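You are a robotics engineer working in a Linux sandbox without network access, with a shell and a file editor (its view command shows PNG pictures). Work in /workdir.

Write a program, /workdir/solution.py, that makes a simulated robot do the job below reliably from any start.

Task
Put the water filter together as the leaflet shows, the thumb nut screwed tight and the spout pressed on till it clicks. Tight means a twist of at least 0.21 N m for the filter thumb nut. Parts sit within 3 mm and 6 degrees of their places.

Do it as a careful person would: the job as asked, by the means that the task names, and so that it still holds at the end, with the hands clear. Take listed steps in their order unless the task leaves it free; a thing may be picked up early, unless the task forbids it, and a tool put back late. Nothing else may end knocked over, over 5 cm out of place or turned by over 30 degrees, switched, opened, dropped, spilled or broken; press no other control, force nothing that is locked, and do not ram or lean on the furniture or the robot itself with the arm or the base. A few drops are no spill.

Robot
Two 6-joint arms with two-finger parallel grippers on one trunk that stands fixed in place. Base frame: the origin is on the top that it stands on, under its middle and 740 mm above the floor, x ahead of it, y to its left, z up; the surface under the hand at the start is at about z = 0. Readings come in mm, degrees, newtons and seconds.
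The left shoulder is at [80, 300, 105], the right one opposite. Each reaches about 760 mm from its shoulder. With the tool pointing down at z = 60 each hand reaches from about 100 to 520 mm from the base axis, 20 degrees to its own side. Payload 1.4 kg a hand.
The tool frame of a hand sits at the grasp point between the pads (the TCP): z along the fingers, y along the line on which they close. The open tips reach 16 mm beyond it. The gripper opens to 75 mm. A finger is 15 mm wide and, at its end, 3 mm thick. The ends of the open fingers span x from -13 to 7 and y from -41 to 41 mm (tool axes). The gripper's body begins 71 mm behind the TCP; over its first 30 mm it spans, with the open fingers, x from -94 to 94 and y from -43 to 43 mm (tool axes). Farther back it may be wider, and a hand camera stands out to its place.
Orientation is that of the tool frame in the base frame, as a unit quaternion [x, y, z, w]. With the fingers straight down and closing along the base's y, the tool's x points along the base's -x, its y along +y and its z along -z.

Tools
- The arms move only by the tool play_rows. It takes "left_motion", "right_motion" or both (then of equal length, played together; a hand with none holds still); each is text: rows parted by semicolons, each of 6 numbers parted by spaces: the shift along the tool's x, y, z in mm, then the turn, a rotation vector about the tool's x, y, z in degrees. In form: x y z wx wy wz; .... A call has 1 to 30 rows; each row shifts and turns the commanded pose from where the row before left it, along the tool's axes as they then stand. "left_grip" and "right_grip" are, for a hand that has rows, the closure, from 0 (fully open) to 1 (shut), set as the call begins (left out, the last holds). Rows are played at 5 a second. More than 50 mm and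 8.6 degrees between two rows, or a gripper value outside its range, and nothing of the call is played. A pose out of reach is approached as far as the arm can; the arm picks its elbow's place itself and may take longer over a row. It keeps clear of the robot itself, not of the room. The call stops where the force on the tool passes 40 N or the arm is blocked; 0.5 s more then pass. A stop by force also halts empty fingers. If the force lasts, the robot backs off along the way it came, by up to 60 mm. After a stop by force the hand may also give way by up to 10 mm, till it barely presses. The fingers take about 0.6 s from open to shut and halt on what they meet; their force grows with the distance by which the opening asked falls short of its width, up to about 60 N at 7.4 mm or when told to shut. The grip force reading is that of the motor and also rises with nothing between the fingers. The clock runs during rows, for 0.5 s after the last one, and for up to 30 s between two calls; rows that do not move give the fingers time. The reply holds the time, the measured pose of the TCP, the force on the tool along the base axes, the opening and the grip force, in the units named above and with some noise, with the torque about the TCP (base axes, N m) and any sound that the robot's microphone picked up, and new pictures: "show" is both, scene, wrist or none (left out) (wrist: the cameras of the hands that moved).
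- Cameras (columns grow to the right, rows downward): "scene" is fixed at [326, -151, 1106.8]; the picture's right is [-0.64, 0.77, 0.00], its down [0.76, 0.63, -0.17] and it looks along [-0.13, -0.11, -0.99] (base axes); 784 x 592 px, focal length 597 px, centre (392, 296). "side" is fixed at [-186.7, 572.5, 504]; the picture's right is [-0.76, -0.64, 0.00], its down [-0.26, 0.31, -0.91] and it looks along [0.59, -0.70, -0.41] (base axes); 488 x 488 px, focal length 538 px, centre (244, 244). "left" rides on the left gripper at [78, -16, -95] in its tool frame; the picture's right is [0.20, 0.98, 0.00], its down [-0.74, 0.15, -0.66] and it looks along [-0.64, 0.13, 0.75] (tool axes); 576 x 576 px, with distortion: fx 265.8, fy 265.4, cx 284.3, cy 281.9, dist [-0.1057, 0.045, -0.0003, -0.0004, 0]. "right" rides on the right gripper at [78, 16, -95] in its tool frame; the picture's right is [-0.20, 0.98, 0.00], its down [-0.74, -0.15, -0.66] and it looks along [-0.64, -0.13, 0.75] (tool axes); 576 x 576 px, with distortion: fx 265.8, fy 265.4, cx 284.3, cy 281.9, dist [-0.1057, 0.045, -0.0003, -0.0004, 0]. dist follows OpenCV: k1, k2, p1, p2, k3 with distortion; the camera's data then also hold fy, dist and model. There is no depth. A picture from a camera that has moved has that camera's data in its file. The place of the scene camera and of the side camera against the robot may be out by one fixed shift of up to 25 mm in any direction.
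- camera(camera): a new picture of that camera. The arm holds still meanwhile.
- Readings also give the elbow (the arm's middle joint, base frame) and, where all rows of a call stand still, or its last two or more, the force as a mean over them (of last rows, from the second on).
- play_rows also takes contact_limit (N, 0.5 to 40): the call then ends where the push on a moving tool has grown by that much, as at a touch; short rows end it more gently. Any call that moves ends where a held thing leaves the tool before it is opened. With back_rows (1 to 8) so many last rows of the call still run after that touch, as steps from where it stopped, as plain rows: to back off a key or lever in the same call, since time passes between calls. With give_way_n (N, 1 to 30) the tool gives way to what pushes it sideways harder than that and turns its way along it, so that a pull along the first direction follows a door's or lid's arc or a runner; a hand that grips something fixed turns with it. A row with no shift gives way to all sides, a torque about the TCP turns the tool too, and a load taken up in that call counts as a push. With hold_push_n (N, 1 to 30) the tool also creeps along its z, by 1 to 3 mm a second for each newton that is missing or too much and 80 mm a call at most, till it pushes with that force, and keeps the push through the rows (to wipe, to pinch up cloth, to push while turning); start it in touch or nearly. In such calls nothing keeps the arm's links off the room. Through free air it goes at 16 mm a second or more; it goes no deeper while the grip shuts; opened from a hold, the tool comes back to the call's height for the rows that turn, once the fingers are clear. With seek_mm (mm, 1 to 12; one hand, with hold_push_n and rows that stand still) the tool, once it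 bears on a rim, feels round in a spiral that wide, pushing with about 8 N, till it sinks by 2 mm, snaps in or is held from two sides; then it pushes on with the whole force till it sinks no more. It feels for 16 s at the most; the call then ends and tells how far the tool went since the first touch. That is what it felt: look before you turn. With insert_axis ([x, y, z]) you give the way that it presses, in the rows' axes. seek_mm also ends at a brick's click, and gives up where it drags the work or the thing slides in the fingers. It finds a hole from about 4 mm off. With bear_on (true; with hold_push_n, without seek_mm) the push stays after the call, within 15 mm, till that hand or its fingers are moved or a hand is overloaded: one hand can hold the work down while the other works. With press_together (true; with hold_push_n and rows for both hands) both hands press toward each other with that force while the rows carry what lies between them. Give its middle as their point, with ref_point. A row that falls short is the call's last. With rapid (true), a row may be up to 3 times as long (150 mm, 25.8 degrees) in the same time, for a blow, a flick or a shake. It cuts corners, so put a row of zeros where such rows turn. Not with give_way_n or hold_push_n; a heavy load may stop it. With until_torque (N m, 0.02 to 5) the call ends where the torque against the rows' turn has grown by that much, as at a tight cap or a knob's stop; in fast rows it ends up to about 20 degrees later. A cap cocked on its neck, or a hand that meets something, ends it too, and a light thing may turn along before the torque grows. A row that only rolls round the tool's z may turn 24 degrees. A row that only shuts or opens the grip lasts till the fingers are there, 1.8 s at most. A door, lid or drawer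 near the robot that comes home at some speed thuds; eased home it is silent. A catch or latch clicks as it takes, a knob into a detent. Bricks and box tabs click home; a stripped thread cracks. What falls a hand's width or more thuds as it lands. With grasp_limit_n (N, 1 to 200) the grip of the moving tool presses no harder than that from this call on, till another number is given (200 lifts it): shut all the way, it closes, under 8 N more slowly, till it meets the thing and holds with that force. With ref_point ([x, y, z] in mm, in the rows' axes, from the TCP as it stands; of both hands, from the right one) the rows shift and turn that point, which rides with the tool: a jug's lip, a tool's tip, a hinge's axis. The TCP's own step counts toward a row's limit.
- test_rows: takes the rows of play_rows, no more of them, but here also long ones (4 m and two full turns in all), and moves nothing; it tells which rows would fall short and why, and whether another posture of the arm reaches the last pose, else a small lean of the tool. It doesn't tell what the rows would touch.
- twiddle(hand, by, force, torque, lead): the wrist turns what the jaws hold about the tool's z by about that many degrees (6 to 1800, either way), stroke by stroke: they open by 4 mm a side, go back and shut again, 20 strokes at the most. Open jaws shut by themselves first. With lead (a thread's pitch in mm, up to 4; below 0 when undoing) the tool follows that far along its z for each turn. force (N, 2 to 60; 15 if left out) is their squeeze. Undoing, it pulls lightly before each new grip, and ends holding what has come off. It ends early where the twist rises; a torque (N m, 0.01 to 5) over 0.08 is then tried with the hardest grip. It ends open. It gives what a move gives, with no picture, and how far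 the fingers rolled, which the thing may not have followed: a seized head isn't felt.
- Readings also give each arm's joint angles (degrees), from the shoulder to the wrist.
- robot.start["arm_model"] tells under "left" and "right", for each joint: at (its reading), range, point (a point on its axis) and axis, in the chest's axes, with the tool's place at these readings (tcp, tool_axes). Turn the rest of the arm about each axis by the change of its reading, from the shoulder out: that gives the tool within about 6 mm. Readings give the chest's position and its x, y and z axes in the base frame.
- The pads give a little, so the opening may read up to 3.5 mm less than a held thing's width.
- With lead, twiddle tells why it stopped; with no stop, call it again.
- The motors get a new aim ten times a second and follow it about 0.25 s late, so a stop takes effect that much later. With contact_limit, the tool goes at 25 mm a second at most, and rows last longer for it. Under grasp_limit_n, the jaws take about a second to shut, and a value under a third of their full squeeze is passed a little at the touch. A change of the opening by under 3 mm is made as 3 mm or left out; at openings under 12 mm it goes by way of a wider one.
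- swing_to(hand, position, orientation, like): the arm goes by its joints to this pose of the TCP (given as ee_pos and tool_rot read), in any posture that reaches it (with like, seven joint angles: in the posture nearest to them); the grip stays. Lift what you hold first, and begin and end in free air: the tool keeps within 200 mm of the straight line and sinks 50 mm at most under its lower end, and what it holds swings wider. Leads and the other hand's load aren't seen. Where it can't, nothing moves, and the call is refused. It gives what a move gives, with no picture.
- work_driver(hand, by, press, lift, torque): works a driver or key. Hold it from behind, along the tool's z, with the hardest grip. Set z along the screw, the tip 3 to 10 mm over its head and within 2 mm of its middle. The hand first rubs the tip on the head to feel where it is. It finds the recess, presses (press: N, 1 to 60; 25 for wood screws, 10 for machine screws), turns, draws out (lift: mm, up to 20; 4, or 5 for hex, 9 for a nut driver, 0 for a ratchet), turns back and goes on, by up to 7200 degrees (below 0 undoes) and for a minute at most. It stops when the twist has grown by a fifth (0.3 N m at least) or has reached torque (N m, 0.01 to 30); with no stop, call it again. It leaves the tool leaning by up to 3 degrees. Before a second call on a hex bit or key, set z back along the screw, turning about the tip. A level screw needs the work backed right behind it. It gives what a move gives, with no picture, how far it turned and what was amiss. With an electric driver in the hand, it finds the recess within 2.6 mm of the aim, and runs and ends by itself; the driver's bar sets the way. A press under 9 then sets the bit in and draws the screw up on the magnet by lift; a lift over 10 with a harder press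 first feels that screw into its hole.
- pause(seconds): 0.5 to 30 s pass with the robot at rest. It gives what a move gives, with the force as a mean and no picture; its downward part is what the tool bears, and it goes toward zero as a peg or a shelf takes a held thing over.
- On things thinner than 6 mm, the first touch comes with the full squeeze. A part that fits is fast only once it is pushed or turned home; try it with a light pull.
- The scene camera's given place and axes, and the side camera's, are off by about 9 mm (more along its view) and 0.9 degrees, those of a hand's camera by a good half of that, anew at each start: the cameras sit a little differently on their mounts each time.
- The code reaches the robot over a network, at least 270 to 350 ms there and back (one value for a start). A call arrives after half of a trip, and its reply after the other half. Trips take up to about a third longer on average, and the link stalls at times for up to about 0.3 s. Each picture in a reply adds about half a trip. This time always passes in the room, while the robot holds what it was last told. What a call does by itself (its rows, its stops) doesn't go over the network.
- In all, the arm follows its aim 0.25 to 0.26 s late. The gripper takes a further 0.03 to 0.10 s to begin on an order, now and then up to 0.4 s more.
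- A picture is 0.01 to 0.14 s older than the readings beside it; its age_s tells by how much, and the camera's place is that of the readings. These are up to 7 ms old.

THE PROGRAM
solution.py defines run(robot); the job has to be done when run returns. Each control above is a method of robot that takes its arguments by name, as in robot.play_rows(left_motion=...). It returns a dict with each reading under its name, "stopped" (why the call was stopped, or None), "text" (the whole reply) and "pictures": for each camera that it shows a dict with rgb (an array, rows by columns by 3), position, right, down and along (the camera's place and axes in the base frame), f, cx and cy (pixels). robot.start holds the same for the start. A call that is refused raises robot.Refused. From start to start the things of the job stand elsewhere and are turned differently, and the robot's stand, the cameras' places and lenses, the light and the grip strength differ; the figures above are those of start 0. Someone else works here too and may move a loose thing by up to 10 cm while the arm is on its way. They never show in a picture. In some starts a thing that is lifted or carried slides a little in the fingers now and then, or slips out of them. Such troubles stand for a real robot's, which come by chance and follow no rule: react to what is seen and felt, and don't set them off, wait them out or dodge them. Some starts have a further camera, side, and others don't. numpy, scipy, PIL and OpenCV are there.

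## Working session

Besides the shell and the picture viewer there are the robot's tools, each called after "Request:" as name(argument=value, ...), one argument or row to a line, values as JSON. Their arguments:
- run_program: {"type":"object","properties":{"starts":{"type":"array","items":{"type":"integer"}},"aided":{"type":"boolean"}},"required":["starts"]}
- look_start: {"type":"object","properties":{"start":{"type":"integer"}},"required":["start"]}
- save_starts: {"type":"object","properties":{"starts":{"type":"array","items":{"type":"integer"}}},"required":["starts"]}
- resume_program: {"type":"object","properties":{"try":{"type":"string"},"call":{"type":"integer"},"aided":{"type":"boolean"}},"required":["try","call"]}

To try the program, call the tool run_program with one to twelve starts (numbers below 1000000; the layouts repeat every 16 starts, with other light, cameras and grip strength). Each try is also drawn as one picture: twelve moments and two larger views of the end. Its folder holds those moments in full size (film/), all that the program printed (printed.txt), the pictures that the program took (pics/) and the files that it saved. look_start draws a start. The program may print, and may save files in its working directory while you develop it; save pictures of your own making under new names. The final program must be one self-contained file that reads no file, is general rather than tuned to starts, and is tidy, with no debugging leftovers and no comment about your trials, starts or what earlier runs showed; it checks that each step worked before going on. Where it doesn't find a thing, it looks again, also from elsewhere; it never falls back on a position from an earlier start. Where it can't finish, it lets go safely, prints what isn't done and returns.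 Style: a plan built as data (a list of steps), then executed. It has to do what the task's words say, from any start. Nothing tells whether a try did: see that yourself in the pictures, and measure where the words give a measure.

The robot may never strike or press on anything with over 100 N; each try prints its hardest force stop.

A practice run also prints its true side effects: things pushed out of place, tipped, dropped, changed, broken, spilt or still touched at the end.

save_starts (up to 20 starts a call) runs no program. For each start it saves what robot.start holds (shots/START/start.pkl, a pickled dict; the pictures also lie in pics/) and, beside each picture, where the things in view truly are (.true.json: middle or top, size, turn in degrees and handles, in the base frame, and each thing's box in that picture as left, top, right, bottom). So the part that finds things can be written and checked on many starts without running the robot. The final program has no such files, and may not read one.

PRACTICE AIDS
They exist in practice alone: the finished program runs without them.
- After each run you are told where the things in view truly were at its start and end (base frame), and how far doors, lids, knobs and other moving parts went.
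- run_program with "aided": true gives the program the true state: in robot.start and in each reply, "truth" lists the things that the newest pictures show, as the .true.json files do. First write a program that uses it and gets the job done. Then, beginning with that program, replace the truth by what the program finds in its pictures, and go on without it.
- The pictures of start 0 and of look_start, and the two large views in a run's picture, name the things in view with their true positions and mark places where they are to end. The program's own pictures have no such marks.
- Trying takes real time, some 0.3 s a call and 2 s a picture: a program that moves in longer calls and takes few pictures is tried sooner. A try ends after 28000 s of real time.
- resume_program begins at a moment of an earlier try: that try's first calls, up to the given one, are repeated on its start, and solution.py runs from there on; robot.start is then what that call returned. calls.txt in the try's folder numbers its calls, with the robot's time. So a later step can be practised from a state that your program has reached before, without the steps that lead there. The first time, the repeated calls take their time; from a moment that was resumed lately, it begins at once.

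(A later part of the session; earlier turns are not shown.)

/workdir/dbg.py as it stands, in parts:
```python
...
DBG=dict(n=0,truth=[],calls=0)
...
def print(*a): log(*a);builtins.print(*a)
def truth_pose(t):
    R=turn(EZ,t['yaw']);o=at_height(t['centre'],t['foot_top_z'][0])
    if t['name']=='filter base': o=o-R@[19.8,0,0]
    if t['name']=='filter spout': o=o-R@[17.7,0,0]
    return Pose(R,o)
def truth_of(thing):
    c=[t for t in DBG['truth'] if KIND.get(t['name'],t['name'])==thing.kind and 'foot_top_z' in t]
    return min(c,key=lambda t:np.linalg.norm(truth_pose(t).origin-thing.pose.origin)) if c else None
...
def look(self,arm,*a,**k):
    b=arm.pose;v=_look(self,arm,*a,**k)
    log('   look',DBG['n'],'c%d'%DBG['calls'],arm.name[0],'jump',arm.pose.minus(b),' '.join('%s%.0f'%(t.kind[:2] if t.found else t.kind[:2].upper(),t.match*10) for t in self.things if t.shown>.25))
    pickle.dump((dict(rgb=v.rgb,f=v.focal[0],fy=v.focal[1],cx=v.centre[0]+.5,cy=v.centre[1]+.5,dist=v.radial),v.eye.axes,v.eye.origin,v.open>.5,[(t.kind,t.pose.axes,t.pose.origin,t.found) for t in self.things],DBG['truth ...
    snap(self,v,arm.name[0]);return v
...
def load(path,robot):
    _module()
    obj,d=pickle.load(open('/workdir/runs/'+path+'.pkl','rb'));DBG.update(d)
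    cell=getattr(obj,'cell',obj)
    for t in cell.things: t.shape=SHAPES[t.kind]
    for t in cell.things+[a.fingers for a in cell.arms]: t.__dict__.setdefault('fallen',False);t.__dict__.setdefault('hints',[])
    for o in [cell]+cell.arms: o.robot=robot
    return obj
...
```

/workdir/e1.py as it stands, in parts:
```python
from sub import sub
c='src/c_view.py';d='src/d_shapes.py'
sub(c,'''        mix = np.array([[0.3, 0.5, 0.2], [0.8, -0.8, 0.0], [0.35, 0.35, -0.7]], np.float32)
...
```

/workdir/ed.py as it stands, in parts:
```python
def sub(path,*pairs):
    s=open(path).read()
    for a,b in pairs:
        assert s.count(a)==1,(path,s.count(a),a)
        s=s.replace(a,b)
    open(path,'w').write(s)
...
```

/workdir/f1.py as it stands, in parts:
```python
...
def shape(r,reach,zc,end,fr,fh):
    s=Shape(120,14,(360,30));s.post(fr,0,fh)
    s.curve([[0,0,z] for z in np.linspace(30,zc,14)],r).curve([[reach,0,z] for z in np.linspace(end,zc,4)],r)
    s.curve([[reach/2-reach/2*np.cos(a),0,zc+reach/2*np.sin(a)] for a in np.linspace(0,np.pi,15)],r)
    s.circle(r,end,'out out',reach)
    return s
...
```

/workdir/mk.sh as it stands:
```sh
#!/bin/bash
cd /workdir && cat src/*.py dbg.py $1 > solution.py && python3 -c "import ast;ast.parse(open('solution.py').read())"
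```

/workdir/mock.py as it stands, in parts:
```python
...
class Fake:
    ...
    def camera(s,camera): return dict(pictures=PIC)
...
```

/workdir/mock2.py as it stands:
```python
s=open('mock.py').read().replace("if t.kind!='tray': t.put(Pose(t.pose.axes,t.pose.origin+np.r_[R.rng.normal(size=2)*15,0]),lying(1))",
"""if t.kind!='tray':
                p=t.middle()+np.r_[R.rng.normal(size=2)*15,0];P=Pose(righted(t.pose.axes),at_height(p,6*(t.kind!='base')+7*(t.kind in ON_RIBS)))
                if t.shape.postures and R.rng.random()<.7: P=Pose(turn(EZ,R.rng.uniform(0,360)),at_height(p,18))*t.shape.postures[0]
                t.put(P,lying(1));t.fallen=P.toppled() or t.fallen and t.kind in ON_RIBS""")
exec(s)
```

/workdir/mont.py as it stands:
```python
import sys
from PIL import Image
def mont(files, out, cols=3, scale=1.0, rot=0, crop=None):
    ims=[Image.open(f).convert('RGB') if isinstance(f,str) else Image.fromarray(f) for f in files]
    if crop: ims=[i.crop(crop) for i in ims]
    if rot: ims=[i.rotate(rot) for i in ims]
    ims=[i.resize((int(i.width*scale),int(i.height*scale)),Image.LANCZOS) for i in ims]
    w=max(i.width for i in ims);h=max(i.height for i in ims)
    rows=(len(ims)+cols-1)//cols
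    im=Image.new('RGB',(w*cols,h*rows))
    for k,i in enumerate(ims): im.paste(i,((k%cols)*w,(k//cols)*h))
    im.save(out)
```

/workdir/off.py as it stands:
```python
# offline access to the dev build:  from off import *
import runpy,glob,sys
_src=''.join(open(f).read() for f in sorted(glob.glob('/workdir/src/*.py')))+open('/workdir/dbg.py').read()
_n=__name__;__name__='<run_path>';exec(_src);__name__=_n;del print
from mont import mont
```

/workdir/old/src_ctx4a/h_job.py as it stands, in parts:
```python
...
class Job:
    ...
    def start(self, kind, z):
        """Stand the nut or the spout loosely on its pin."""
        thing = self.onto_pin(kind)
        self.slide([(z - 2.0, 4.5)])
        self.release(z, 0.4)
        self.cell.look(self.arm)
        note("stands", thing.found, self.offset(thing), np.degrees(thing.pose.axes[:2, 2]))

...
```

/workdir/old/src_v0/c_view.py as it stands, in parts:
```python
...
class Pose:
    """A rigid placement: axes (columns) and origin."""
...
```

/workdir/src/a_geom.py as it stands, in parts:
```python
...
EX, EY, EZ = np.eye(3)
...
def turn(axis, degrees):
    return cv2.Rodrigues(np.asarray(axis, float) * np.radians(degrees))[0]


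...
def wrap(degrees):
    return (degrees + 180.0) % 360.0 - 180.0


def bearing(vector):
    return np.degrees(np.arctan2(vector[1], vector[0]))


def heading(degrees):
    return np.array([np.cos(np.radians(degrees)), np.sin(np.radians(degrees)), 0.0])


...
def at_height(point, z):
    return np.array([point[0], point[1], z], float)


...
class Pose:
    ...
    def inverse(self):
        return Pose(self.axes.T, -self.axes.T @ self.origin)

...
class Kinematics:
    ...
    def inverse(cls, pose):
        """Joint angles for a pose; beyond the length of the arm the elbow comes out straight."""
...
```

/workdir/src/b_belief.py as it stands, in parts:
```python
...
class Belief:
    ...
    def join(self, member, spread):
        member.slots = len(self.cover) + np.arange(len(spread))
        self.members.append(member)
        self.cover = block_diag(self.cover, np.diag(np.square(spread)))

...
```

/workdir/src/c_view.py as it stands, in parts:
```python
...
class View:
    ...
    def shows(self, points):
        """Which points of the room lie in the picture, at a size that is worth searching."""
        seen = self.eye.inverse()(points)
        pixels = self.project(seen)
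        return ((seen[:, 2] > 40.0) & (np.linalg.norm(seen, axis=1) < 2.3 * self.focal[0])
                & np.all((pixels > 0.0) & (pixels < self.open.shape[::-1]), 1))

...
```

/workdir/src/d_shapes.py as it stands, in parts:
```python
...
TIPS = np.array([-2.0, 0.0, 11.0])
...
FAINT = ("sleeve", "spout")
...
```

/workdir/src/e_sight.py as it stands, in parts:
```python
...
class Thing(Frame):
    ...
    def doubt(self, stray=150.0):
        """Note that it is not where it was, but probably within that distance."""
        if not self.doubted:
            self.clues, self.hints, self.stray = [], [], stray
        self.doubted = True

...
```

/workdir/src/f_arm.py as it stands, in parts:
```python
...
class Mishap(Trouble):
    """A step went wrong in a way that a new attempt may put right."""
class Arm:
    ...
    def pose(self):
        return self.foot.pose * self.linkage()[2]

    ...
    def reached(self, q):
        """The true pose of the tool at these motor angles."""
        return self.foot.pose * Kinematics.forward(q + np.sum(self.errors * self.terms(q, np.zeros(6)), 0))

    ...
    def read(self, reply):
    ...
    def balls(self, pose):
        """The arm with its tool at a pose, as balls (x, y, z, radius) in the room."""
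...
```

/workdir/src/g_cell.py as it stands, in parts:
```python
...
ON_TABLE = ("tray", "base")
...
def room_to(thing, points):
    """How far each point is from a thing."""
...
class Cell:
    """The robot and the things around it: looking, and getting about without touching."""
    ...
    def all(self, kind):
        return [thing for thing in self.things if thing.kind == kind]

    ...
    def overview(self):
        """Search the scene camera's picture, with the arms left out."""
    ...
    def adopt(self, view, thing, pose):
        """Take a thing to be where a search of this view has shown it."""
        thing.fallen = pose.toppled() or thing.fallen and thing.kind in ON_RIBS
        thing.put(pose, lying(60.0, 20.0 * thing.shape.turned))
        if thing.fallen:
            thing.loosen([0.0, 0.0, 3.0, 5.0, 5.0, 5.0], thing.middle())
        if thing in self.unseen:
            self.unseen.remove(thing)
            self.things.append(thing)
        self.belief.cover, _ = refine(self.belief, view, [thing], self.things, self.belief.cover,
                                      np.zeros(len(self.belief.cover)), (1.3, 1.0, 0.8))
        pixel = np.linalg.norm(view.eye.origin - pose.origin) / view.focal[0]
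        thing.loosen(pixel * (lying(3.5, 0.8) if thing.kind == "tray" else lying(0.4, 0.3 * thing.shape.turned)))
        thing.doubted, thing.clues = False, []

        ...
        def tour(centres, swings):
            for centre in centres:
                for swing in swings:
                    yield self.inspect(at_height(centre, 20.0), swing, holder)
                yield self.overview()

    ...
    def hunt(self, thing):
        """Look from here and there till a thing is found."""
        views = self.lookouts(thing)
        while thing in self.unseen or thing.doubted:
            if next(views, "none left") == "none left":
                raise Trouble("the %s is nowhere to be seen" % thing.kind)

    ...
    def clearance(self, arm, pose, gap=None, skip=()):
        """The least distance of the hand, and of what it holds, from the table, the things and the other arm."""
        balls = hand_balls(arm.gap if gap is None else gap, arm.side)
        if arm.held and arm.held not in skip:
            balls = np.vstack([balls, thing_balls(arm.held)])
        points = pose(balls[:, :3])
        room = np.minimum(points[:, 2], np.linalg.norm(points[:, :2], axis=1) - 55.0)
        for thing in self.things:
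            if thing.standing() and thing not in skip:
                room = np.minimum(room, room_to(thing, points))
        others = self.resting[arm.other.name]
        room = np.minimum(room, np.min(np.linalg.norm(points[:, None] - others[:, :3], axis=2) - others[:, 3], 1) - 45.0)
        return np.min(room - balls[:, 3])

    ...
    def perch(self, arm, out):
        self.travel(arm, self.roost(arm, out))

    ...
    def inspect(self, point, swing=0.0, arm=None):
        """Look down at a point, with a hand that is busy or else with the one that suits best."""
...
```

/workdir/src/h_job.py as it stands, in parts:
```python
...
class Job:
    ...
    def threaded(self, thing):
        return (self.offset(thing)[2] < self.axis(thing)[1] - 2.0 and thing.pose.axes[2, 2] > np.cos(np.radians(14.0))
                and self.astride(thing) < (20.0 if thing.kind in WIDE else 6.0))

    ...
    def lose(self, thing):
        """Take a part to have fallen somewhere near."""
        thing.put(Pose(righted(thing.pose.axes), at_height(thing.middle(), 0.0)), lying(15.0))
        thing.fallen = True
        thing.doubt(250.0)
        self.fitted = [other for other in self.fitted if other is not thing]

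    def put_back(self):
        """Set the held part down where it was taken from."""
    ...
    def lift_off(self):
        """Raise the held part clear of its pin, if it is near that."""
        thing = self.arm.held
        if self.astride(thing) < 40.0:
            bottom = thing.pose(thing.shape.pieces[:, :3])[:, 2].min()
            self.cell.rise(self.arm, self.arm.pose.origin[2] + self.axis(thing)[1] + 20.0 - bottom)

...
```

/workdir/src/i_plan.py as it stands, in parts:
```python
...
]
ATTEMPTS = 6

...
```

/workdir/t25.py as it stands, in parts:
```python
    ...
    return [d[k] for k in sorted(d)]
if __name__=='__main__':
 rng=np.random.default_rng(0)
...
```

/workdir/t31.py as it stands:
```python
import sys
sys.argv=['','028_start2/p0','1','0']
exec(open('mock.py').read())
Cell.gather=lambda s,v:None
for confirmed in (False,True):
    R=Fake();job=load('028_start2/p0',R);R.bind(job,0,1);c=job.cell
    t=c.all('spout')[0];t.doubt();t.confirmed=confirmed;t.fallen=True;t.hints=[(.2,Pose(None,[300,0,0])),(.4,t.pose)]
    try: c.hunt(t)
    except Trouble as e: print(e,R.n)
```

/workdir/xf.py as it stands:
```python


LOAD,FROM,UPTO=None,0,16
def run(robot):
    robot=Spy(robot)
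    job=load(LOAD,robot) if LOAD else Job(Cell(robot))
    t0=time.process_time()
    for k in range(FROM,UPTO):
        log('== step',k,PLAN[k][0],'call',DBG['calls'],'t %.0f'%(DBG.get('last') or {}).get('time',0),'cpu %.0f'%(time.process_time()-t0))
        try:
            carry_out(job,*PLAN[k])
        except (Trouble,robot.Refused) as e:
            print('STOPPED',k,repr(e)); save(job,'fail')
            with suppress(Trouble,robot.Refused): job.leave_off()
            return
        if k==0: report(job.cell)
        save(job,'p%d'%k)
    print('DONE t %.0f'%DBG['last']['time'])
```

View /workdir/v/a.png

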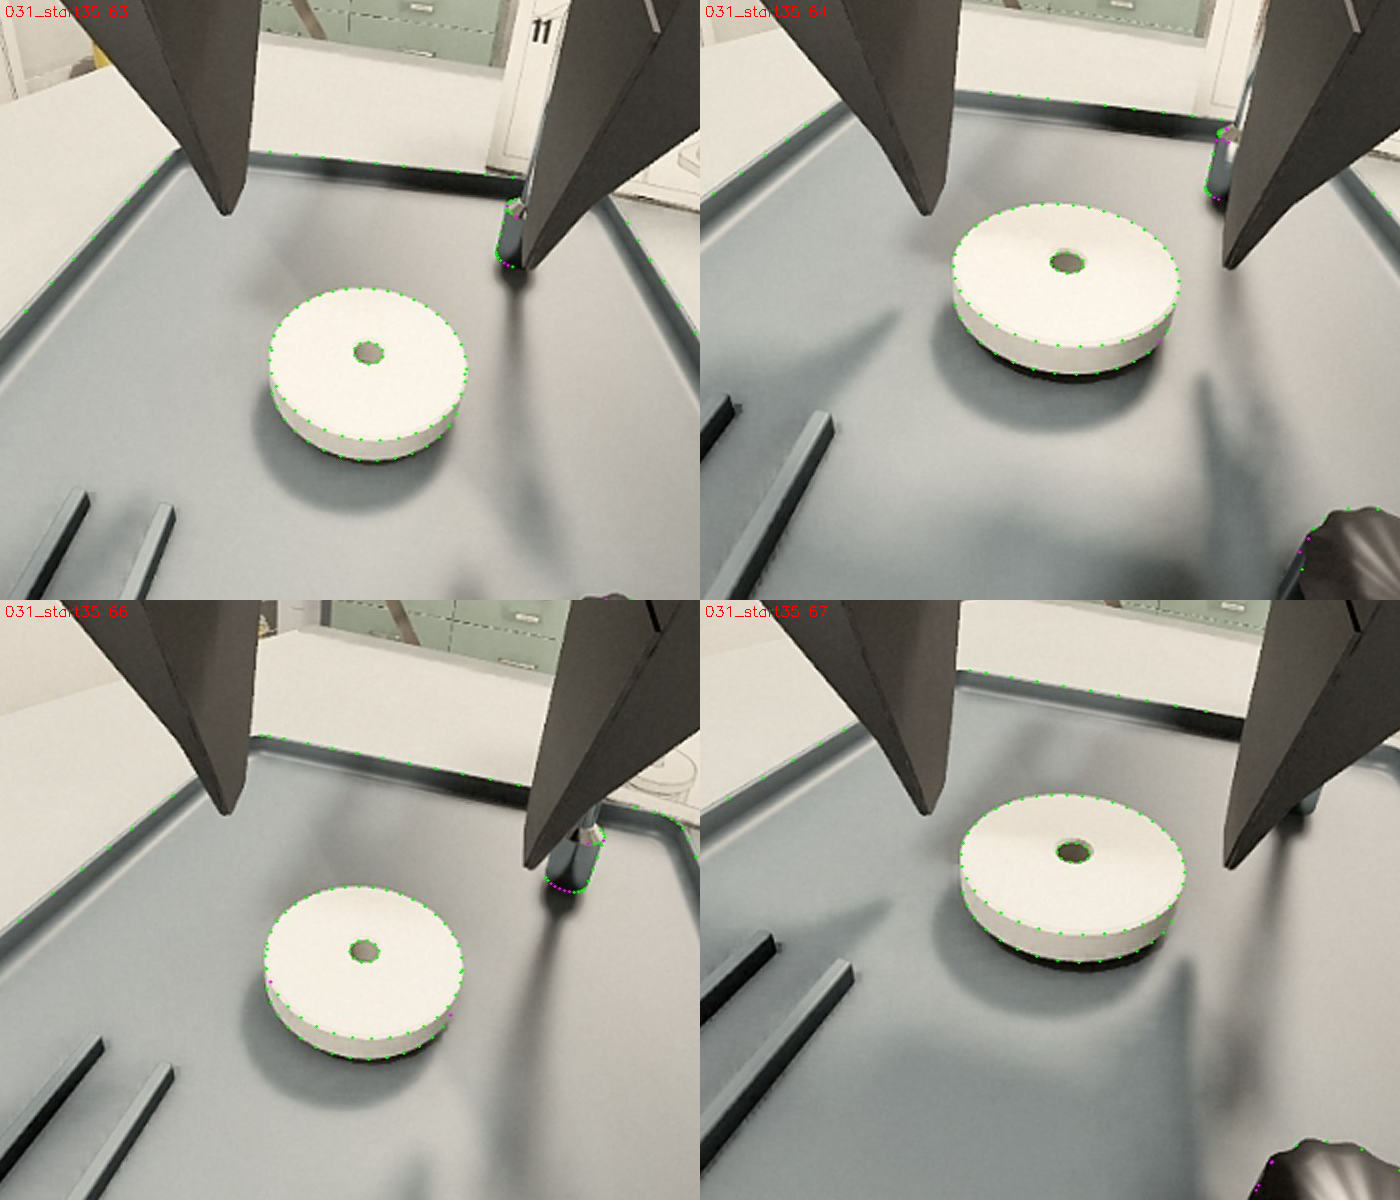

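```bash
cd /workdir && export OMP_NUM_THREADS=1 && cat > t35.py <<'EOF'
exec(open('off.py').read());os.chdir('/tmp')
job=load('031_start35/p8',None);c=job.cell;arm=c.arms[0];sp=c.all('spout')[0];lid=c.all('lid')[0]
print(sp.pose.origin,bearing(sp.pose.axes[:,0]),np.degrees(sp.pose.axes[:2,2]),lid.pose.origin)
s2=load('031_start35/p9',None).cell.all('spout')[0];print(s2.pose.origin,bearing(s2.pose.axes[:,0]),np.degrees(s2.pose.axes[:2,2]))
f=open('/workdir/runs/031_start35/joints.pkl','rb')
arch=np.array([[20.2-20.2*np.cos(a),0,96+20.2*np.sin(a)] for a in np.linspace(0,np.pi,5)])
while 1:
    try: n,k,ok,cmd,q,F,T=pickle.load(f)
    except EOFError: break
    if k in(210,211,212,213,214,215,224):
        P=arm.reached(q);print(k,'F',F,'T',np.round(T*10,1),'clear',round(c.clearance(arm,P,75,[lid]),1),'lid',P.inverse()(lid.pose(16*EZ)),'arch',*P.inverse()(sp.pose(arch))[1:])
EOF
python3 t35.py
```

```text
[393.6 338.4   5.9] -165.56940939386914 [ 0.5 -0.3] [302.4 378.7   6.3]
[393.6 338.2   5.8] -165.3352967197482 [ 0.8 -1.7]
210 F [-0.1  0.1  4.6] T [-0.2 -1.  -0.6] clear 4.9 lid [ 6.6  0.3 22.2] arch [-103.3  -54.6  -32.8] [-92.6 -56.3 -43.8] [-77.2 -57.8 -44. ] [-66.2 -58.2 -33.2]
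211 F [-2.8 -1.6 10.8] T [-4.3 -7.1 -1.4] clear -1.9 lid [19.4  7.  10.5] arch [-96.1 -46.4 -33.5] [-86.3 -49.  -45.2] [-71.  -51.1 -46.4] [-59.2 -51.4 -36.5]
212 F [-7.4 -1.8 10. ] T [ -4.2 -10.6  -2.8] clear -3.1 lid [20.   8.8 10.7] arch [-94.5 -45.5 -34.6] [-84.5 -48.2 -46.1] [-69.2 -50.2 -47.1] [-57.5 -50.4 -36.9]
213 F [-1.7  1.1 10.5] T [-3.7 -7.6 -3.1] clear -1.9 lid [17.4 11.5 10.1] arch [-96.1 -45.9 -33.6] [-86.2 -48.4 -45.3] [-70.9 -50.  -46.4] [-59.1 -49.8 -36.4]
214 F [ 0.9 -1.   6.8] T [-0.8 -0.4 -0.7] clear -2.9 lid [14.   7.7 10.2] arch [-98.6 -49.2 -36.6] [-88.6 -51.1 -48.3] [-73.2 -52.5 -49.3] [-61.5 -52.6 -39.2]
215 F [-0.1 -1.4  6.6] T [-0.4  0.2 -0.7] clear -3.0 lid [14.8  6.2 10.3] arch [-98.1 -50.1 -36.5] [-88.2 -52.  -48.1] [-72.8 -53.4 -49.3] [-61.1 -53.6 -39.2]
224 F [2.7 0.5 2. ] T [-0.1  0.7  0.2] clear 5.1 lid [-3.2 -7.1  6.5] arch [-102.3  -75.8  -53.2] [-91.7 -74.5 -64.4] [-76.3 -73.1 -64.7] [-65.1 -72.5 -54. ]
```

```bash
cd /workdir && export OMP_NUM_THREADS=1 && for s in 32 35 36 39 41 43; do V=1 python3 mock.py 031_start$s/p0 1 0 1 | grep -E 'choose|yaw|DONE|STOP|sweep' > /tmp/before$s.txt; done; python3 - <<'EOF'
exec(open('ed.py').read())
sub('src/c_view.py',('''        """Which points of the room lie in the picture, at a size that is worth searching."""''','''        """Which points of the room lie in the picture; for a hand's camera only the near ones count."""'),
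 ('(np.linalg.norm(seen, axis=1) < 2.3 * self.focal[0])','(np.linalg.norm(seen, axis=1) < (610.0 if self.camera.parent else np.inf))'))
sub('src/e_sight.py',('self.clues, self.hints, self.stray = [], [], 150.0\n','self.clues, self.hints, self.stray = [], [], 150.0\n        self.pointing = np.zeros(3)\n'))
sub('src/g_cell.py',
('sorted(offers, key=lambda offer: -offer[0]):','sorted(offers, key=lambda offer: -offer[0] - 0.05 * offer[1].doubted):'),
('''        """Take a thing to be where a search of this view has shown it."""
''','''        """Take a thing to be where a search has shown it. A lying nut's ends look alike: it points as it last did."""
        if thing.kind == "nut" and pose.axes[:, 2] @ thing.pointing < 0.0:
            pose = pose * Pose(turn(EX, 180.0), 21.5 * EZ)
'''),
('''        if thing.confirmed:
            yield from tour([thing.pose.origin], (0.0, 60.0, -60.0))
            yield from tour([thing.pose.origin + 0.8 * thing.stray * heading(a) for a in range(0, 360, 60)], (0.0,))
''','''        def from_afar():
            for arm, out in product([holder] if holder else self.arms[::-1], (-40.0, -10.0, 20.0)):
                self.perch(arm, out * arm.side)
                yield self.overview()
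                yield self.look(arm)

        if thing.confirmed:
            yield from tour([thing.pose.origin], (0.0, 60.0, -60.0))
            yield from tour([thing.pose.origin + 0.8 * thing.stray * heading(a) for a in range(0, 360, 60)], (0.0,))
        elif thing.kind in ON_TABLE:
            yield from from_afar()
'''),
('''        for arm in [holder] if holder else self.arms:
            for out in (-40.0, -10.0, 20.0):
                self.perch(arm, out * arm.side)
                yield self.overview()
                yield self.look(arm)
''','''        yield from from_afar()
'''),
('''        """The least distance of the hand, and of what it holds, from the table, the things and the other arm."""
''','''        """The least distance of the hand, and of what it holds, from the table, the things and the other arm.

        Far behind the tips the hand's place is less sure, so its first millimetres from a part count for little.
        """
'''),
('''        points = pose(balls[:, :3])
        room = np.minimum(points[:, 2], np.linalg.norm(points[:, :2], axis=1) - 55.0)
''','''        points, berth = pose(balls[:, :3]), np.clip(0.1 * (TIPS[2] - balls[:, 2]), 0.0, 7.0)
        room = np.minimum(points[:, 2], np.linalg.norm(points[:, :2], axis=1) - 55.0)
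'''),
('''                room = np.minimum(room, room_to(thing, points))
''','''                apart = room_to(thing, points)
                room = np.minimum(room, apart - np.clip(0.92 * (apart - balls[:, 3]), 0.0, berth) * (thing.kind not in ON_TABLE))
'''))
sub('src/h_job.py',
('''        if not down or not self.threaded(thing):
            self.lift_off()
''','''        if not down and thing.kind == "nut" and thing.fallen:
            self.put_back()
            thing.pointing = -thing.pointing
            raise Mishap("the nut does not go on with this end first")
        if not down or not self.threaded(thing):
            self.lift_off()
'''),
('''        """Take a part to have fallen somewhere near."""
''','''        """Take a part to have fallen somewhere near."""
        thing.pointing = at_height(thing.pose.axes[:, 2], 0.0)
'''),
('''        for thing in [thing for thing in cell.unseen if thing.kind in ON_TABLE]:
            cell.hunt(thing)
        for tray in cell.all("tray"):
            for swing in (0.0, 60.0, -60.0):
                cell.inspect(tray.pose.origin, swing)
''','''        for thing in [thing for thing in cell.things + cell.unseen if thing.kind in ON_TABLE]:
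            cell.hunt(thing)
        for tray in cell.all("tray"):
            for swing in (0.0, 60.0, -60.0):
                cell.inspect(tray.pose.origin, swing)
            if not tray.confirmed:
                tray.doubt()
                raise Mishap("a tray does not show from close by")
'''))
sub('src/i_plan.py',('ATTEMPTS = 6','ATTEMPTS = 8'))
sub('dbg.py',("t.__dict__.setdefault('hints',[])","t.__dict__.setdefault('hints',[]);t.__dict__.setdefault('pointing',np.zeros(3))"))
EOF
grep -n 'parent' src/b_belief.py | head -4; for s in 32 35 36 39 41 43; do V=1 python3 mock.py 031_start$s/p0 1 0 1 | grep -E 'choose|yaw|DONE|STOP|sweep' > /tmp/after$s.txt; echo "== $s"; diff /tmp/before$s.txt /tmp/after$s.txt | grep '^[<>]' | sed 's/-16\.[0-9]/x/g; s/  */ /g' | cut -c1-170; done
```

```text
32:    """An uncertain placement, in the room or riding on a parent."""
34:    def __init__(self, belief, local, spread, parent=None):
35:        self.belief, self.local, self.parent = belief, local, parent
40:        return self.parent.pose * self.local if self.parent else self.local
== 32
== 35
< 1 DONE 351 5s
> 1 DONE 351 6s
== 36
== 39
< 1 DONE 345 5s
> 1 DONE 345 6s
== 41
== 43  File "<stdin>", line 76
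    '''))
    ^
SyntaxError: unterminated triple-quoted string literal (detected at line 78)
```

Request:
save_starts(
  starts=[100,101,102,103,104,105,106,107,108,109,110,111,112,113,114,115,116,117,118,119],
)

```text
shots/100: start.pkl, pics/000_scene.true.json, pics/000_right.true.json, pics/000_left.true.json, pics/000_side.true.json
shots/101: start.pkl, pics/000_scene.true.json, pics/000_right.true.json, pics/000_left.true.json, pics/000_side.true.json
shots/102: start.pkl, pics/000_scene.true.json, pics/000_right.true.json, pics/000_left.true.json, pics/000_side.true.json
shots/103: start.pkl, pics/000_scene.true.json, pics/000_right.true.json, pics/000_left.true.json, pics/000_side.true.json
shots/104: start.pkl, pics/000_scene.true.json, pics/000_right.true.json, pics/000_left.true.json, pics/000_side.true.json
shots/105: start.pkl, pics/000_scene.true.json, pics/000_right.true.json, pics/000_left.true.json, pics/000_side.true.json
shots/106: start.pkl, pics/000_scene.true.json, pics/000_right.true.json, pics/000_left.true.json, pics/000_side.true.json
shots/107: start.pkl, pics/000_scene.true.json, pics/000_right.true.json, pics/000_left.true.json, pics/000_side.true.json
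shots/108: start.pkl, pics/000_scene.true.json, pics/000_right.true.json, pics/000_left.true.json, pics/000_side.true.json
shots/109: start.pkl, pics/000_scene.true.json, pics/000_right.true.json, pics/000_left.true.json, pics/000_side.true.json
shots/110: start.pkl, pics/000_scene.true.json, pics/000_right.true.json, pics/000_left.true.json, pics/000_side.true.json
shots/111: start.pkl, pics/000_scene.true.json, pics/000_right.true.json, pics/000_left.true.json, pics/000_side.true.json
shots/112: start.pkl, pics/000_scene.true.json, pics/000_right.true.json, pics/000_left.true.json, pics/000_side.true.json
shots/113: start.pkl, pics/000_scene.true.json, pics/000_right.true.json, pics/000_left.true.json, pics/000_side.true.json
shots/114: start.pkl, pics/000_scene.true.json, pics/000_right.true.json, pics/000_left.true.json, pics/000_side.true.json
shots/115: start.pkl, pics/000_scene.true.json, pics/000_right.true.json, pics/000_left.true.json, pics/000_side.true.json
shots/116: start.pkl, pics/000_scene.true.json, pics/000_right.true.json, pics/000_left.true.json, pics/000_side.true.json
shots/117: start.pkl, pics/000_scene.true.json, pics/000_right.true.json, pics/000_left.true.json, pics/000_side.true.json
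shots/118: start.pkl, pics/000_scene.true.json, pics/000_right.true.json, pics/000_left.true.json, pics/000_side.true.json
shots/119: start.pkl, pics/000_scene.true.json, pics/000_right.true.json, pics/000_left.true.json, pics/000_side.true.json
```

```bash
cd /workdir && export OMP_NUM_THREADS=1 && cat >> ed.py <<'EOF'
def patch(text):
    """blocks: '@@ path' / old / '==>' / new"""
    for block in ('\n'+text).split('\n@@ ')[1:]:
        path,body=block.split('\n',1);old,new=(body.rstrip('\n')+'\n').split('==>\n')
        sub('/workdir/'+path.strip(),(old,new))
if __name__=='__main__' and __import__('sys').argv[0].endswith('ed.py'): patch(__import__('sys').stdin.read())
EOF
python3 ed.py <<'EOF'
@@ src/c_view.py
        """Which points of the room lie in the picture, at a size that is worth searching."""
==>
        """Which points of the room lie in the picture; for a hand's camera only the near ones count."""
@@ src/c_view.py
        return ((seen[:, 2] > 40.0) & (np.linalg.norm(seen, axis=1) < 2.3 * self.focal[0])
==>
        return ((seen[:, 2] > 40.0) & (np.linalg.norm(seen, axis=1) < (610.0 if self.camera.parent else np.inf))
@@ src/e_sight.py
        self.clues, self.hints, self.stray = [], [], 150.0
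==>
        self.clues, self.hints, self.stray = [], [], 150.0
        self.pointing = np.zeros(3)
@@ src/g_cell.py
            for score, thing, pose in sorted(offers, key=lambda offer: -offer[0]):
==>
            for score, thing, pose in sorted(offers, key=lambda offer: -offer[0] - 0.05 * offer[1].doubted):
@@ src/g_cell.py
        """Take a thing to be where a search of this view has shown it."""
==>
        """Take a thing to be where a search has shown it. A lying nut's ends look alike: it points as it last did."""
        if thing.kind == "nut" and pose.axes[:, 2] @ thing.pointing < 0.0:
            pose = pose * Pose(turn(EX, 180.0), 21.5 * EZ)
@@ src/g_cell.py
        if thing.confirmed:
            yield from tour([thing.pose.origin], (0.0, 60.0, -60.0))
            yield from tour([thing.pose.origin + 0.8 * thing.stray * heading(a) for a in range(0, 360, 60)], (0.0,))
==>
        def from_afar():
            for arm, out in product([holder] if holder else self.arms[::-1], (-40.0, -10.0, 20.0)):
                self.perch(arm, out * arm.side)
                yield self.overview()
                yield self.look(arm)

        if thing.confirmed:
            yield from tour([thing.pose.origin], (0.0, 60.0, -60.0))
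            yield from tour([thing.pose.origin + 0.8 * thing.stray * heading(a) for a in range(0, 360, 60)], (0.0,))
        elif thing.kind in ON_TABLE:
            yield from from_afar()
@@ src/g_cell.py
        for arm in [holder] if holder else self.arms:
            for out in (-40.0, -10.0, 20.0):
                self.perch(arm, out * arm.side)
                yield self.overview()
                yield self.look(arm)
==>
        yield from from_afar()
@@ src/g_cell.py
        """The least distance of the hand, and of what it holds, from the table, the things and the other arm."""
==>
        """The least distance of the hand, and of what it holds, from the table, the things and the other arm.

        Far behind the tips the hand's place is less sure, so its first millimetres from a part count for little.
        """
@@ src/g_cell.py
        points = pose(balls[:, :3])
==>
        points, berth = pose(balls[:, :3]), np.clip(0.1 * (TIPS[2] - balls[:, 2]), 0.0, 7.0)
@@ src/g_cell.py
                room = np.minimum(room, room_to(thing, points))
==>
                apart = room_to(thing, points)
                room = np.minimum(room, apart - np.clip(0.92 * (apart - balls[:, 3]), 0.0, berth) * (thing.kind not in ON_TABLE))
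@@ src/h_job.py
        if not down or not self.threaded(thing):
==>
        if not down and thing.kind == "nut" and thing.fallen:
            self.put_back()
            thing.pointing = -thing.pointing
            raise Mishap("the nut does not go on with this end first")
        if not down or not self.threaded(thing):
@@ src/h_job.py
        """Take a part to have fallen somewhere near."""
==>
        """Take a part to have fallen somewhere near."""
        thing.pointing = at_height(thing.pose.axes[:, 2], 0.0)
@@ src/h_job.py
        for thing in [thing for thing in cell.unseen if thing.kind in ON_TABLE]:
==>
        for thing in [thing for thing in cell.things + cell.unseen if thing.kind in ON_TABLE]:
@@ src/h_job.py
                cell.inspect(tray.pose.origin, swing)
==>
                cell.inspect(tray.pose.origin, swing)
            if not tray.confirmed:
                tray.doubt()
                raise Mishap("a tray does not show from close by")
@@ src/i_plan.py
ATTEMPTS = 6
==>
ATTEMPTS = 8
EOF
sed -i "s/t.__dict__.setdefault('hints',\[\])/&;t.__dict__.setdefault('pointing',np.zeros(3))/" dbg.py
for s in 32 35 36 39 41 43; do V=1 python3 mock.py 031_start$s/p0 1 0 1 | grep -E 'choose|yaw|DONE|STOP|sweep|Error' > /tmp/after$s.txt; echo "== $s"; diff /tmp/before$s.txt /tmp/after$s.txt | grep '^[<>]' | sed 's/-16\.[0-9]/x/g; s/  */ /g' | cut -c1-170; done
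```

```text
== 32
< choose lid [x x x x 5.3 7.5 7. 6.5]
> choose lid [x x x x 5.3 7.2 7. 6.2]
< spout yaw -58.9 right 1.0 2.8895883999879373 0.0 6.000000000000026
> spout yaw -58.8 right 1.0 2.9927028718384547 0.0 6.000000000000026
== 35
< choose lid [ 1.3 7.2 7. 6. x x x x]
> choose lid [ 1.3 6.9 6.7 6. x x x x]
< spout yaw 2.6 left 1.0 4.7 180.0 11.999999999999988
< 1 DONE 351 5s
> spout yaw 0.6 left 1.0 4.7 180.0 11.999999999999988
> 1 DONE 350 5s
== 36
< choose lid [-17.2 -17.2 -17.2 -17.2 4.1 7.5 7. 6.5]
> choose lid [-17.2 -17.2 -17.2 -17.2 4.1 7.2 6.6 6. ]
== 39
< choose lid [ 3.9 7.5 7. 6.5 -17.6 -17.6 -17.6 -17.6]
> choose lid [ 3.9 7.1 6.5 6.2 -17.6 -17.6 -17.6 -17.6]
< 1 DONE 345 5s
> 1 DONE 345 6s
== 41
< choose lid [x x x x 7.9 7.5 7. 6.5]
> choose lid [x x x x 7.8 7.2 6.8 6.2]
== 43
< choose sleeve [x x x x x x 7. 6.5]
< choose lid [x x x x 1.7 7.5 7. 6.5]
> choose sleeve [x x x x x x 6.7 6.2]
> choose lid [x x x x 1.7 7.5 6.5 6.2]
< spout yaw 47.1 right 1.0 4.4 0.0 6.000000000000026
> spout yaw 46.7 right 1.0 4.4 0.0 6.000000000000026
```

```bash
cd /workdir && export OMP_NUM_THREADS=1 && cat > t36.py <<'EOF'
exec(open('off.py').read());import json
os.chdir('/tmp');S=[]
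def note(*a): S.append(a)
class R:
    def camera(s,camera): return s.start
for n in sys.argv[1:]:
    r=R();r.start=pickle.load(open(f'/workdir/shots/{n}/start.pkl','rb'));S.clear()
    T=json.load(open(f'/workdir/shots/{n}/pics/000_scene.true.json'));DBG['truth']=T if isinstance(T,list) else T['things']
    t0=time.time();c=Cell(r);c.overview();out=[]
    for t,s in zip(c.things,S):
        tt=truth_of(t)
        e=np.linalg.norm(t.pose.origin-truth_pose(tt).origin) if tt else 999
        y=abs(wrap((bearing(t.pose.axes[:,0])-tt['yaw'])*(2 if t.kind=='tray' else 1))) if tt and t.shape.turned else 0
        bad=e>50 or y>12
        if t.kind in ON_TABLE or bad: out.append('%s%s'%(t.kind[:2],s[2][1:])+('!!(%.0f,%.0f)'%(e,y) if bad else ''))
    p=r.start['pictures']['scene'];builtins.print(n,'f%.0f z%.0f'%(p['f'],p['position'][2]),' '.join(out),'| unseen',' '.join(t.kind[:3] for t in c.unseen if t.kind not in FAINT))
EOF
(python3 t36.py $(seq 0 25) > /tmp/a.txt & python3 t36.py $(seq 26 31) $(seq 100 119) > /tmp/b.txt; wait); cat /tmp/a.txt /tmp/b.txt
```

```text
0 f597 z1107 ba.84 tr.80 tr.63 | unseen 
1 f637 z1022 tr.81 ba.77 tr.75 | unseen 
2 f633 z1028 ba.78 tr.73 tr.72 | unseen 
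3 f658 z1063 ba.85 tr.52 | unseen tra rin res lid nut
4 f611 z1043 tr.80 tr.76 ba.67 | unseen 
5 f636 z1087 ba.84 tr.75 tr.71 | unseen 
6 f554 z1102 tr.83 ba.79 tr.55 | unseen 
7 f639 z1039 ba.74 | unseen tra tra rin dis dis dis car res min lid nut
8 f658 z1039 tr.78 ba.75 tr.71 | unseen 
9 f596 z1050 tr.86 ba.73 tr.63 | unseen 
10 f520 z1088 tr.86 ba.84 tr.64 | unseen dis
11 f813 z1354 tr.65 tr.64 ba.46 | unseen min
12 f651 z1040 tr.77 ba.69 tr.55 | unseen dis
13 f813 z1334 tr.71 tr.52 | unseen bas
14 f654 z1026 tr.69 tr.67 ba.59 | unseen 
15 f759 z1342 ba.69 tr.61 | unseen tra rin lid nut
16 f776 z1043 tr.70 ba.69 tr.59 | unseen 
17 f609 z1026 ba.77 tr.76 tr.67 | unseen 
18 f617 z1090 ba.80 tr.78 tr.72 | unseen 
19 f672 z1056 ba.85 tr.48 | unseen tra rin res lid nut
20 f597 z1103 tr.74 tr.73 | unseen bas
21 f667 z1090 ba.83 tr.77 tr.67 | unseen 
22 f618 z1104 ba.84 tr.83 tr.61 | unseen 
23 f771 z1317 ba.66 tr.62 tr.43 | unseen 
24 f486 z1110 ba.83 tr.79 tr.65 | unseen 
25 f692 z1091 tr.84 ba.84 tr.65 | unseen 
26 f780 z1036 tr.93 ba.72 tr.69 | unseen dis
27 f553 z1030 tr.73 tr.66 | unseen bas
28 f576 z1035 tr.92 tr.79 ba.76 | unseen 
29 f813 z1403 ba.81 tr.80 tr.78 | unseen dis min
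30 f489 z1029 tr.81 ba.68 tr.67 | unseen 
31 f782 z1331 ba.75 tr.56 | unseen tra rin res lid nut
100 f610 z1054 tr.85 tr.73 ba.63 | unseen 
101 f764 z1418 tr.86 tr.79 ba.75 | unseen 
102 f700 z1100 ba.83 tr.77 tr.49 | unseen 
103 f719 z1058 ba.85 tr.50 | unseen tra rin res lid nut
104 f482 z1094 tr.93 tr.71 ba.67 | unseen 
105 f813 z1027 tr.83 ba.76 tr.65 | unseen 
106 f554 z1062 tr.85 ba.75 tr.56!!(45,178) | unseen dis dis
107 f653 z1009 tr.73 tr.65 ba.56 | unseen min
108 f801 z1082 ba.87 tr.82 tr.75 | unseen 
109 f781 z1402 tr.83 ba.71 tr.70 | unseen 
110 f502 z1093 tr.91 ba.80 tr.80 | unseen 
111 f598 z1025 ba.80 tr.47!!(79,169) | unseen tra rin dis dis res min lid nut
112 f576 z1067 tr.83 tr.74 ba.71 | unseen 
113 f504 z1087 ba.82 tr.76 tr.67 | unseen 
114 f629 z1024 tr.78 ba.77 tr.75 | unseen 
115 f783 z1378 ba.70 tr.64 | unseen tra rin res lid nut
116 f625 z1081 tr.68 ba.67 tr.52 | unseen 
117 f632 z1096 ba.85 tr.77 tr.58 | unseen 
118 f609 z1085 ba.83 tr.81 tr.47 | unseen 
119 f567 z1033 ba.75 | unseen tra tra rin dis dis dis car res min lid nut
```

```bash
cd /workdir && export OMP_NUM_THREADS=1 && (python3 t31.py; python3 mock2.py 031_start35/p0 1 0.05 3 4 | grep -E '^[0-9]|Error|File') & (cd /workdir; OMP_NUM_THREADS=1 python3 mock2.py 031_start42/p9 10 0.15 1 2 3 4 5 | grep -E '^[0-9]|Error|File|end first'); wait; cd /workdir; ./mk.sh xf.py
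```

```text
the spout is nowhere to be seen 80
the spout is nowhere to be seen 108
3 DONE 444 10s
4 DONE 393 7s
1 DONE 217 5s
2 DONE 243 5s
3 DONE 303 7s
4 DONE 228 4s
5 STOPPED 14 no hand can get at the spout [ 260.9 -198.1    0.6] -43.37406274377668
```

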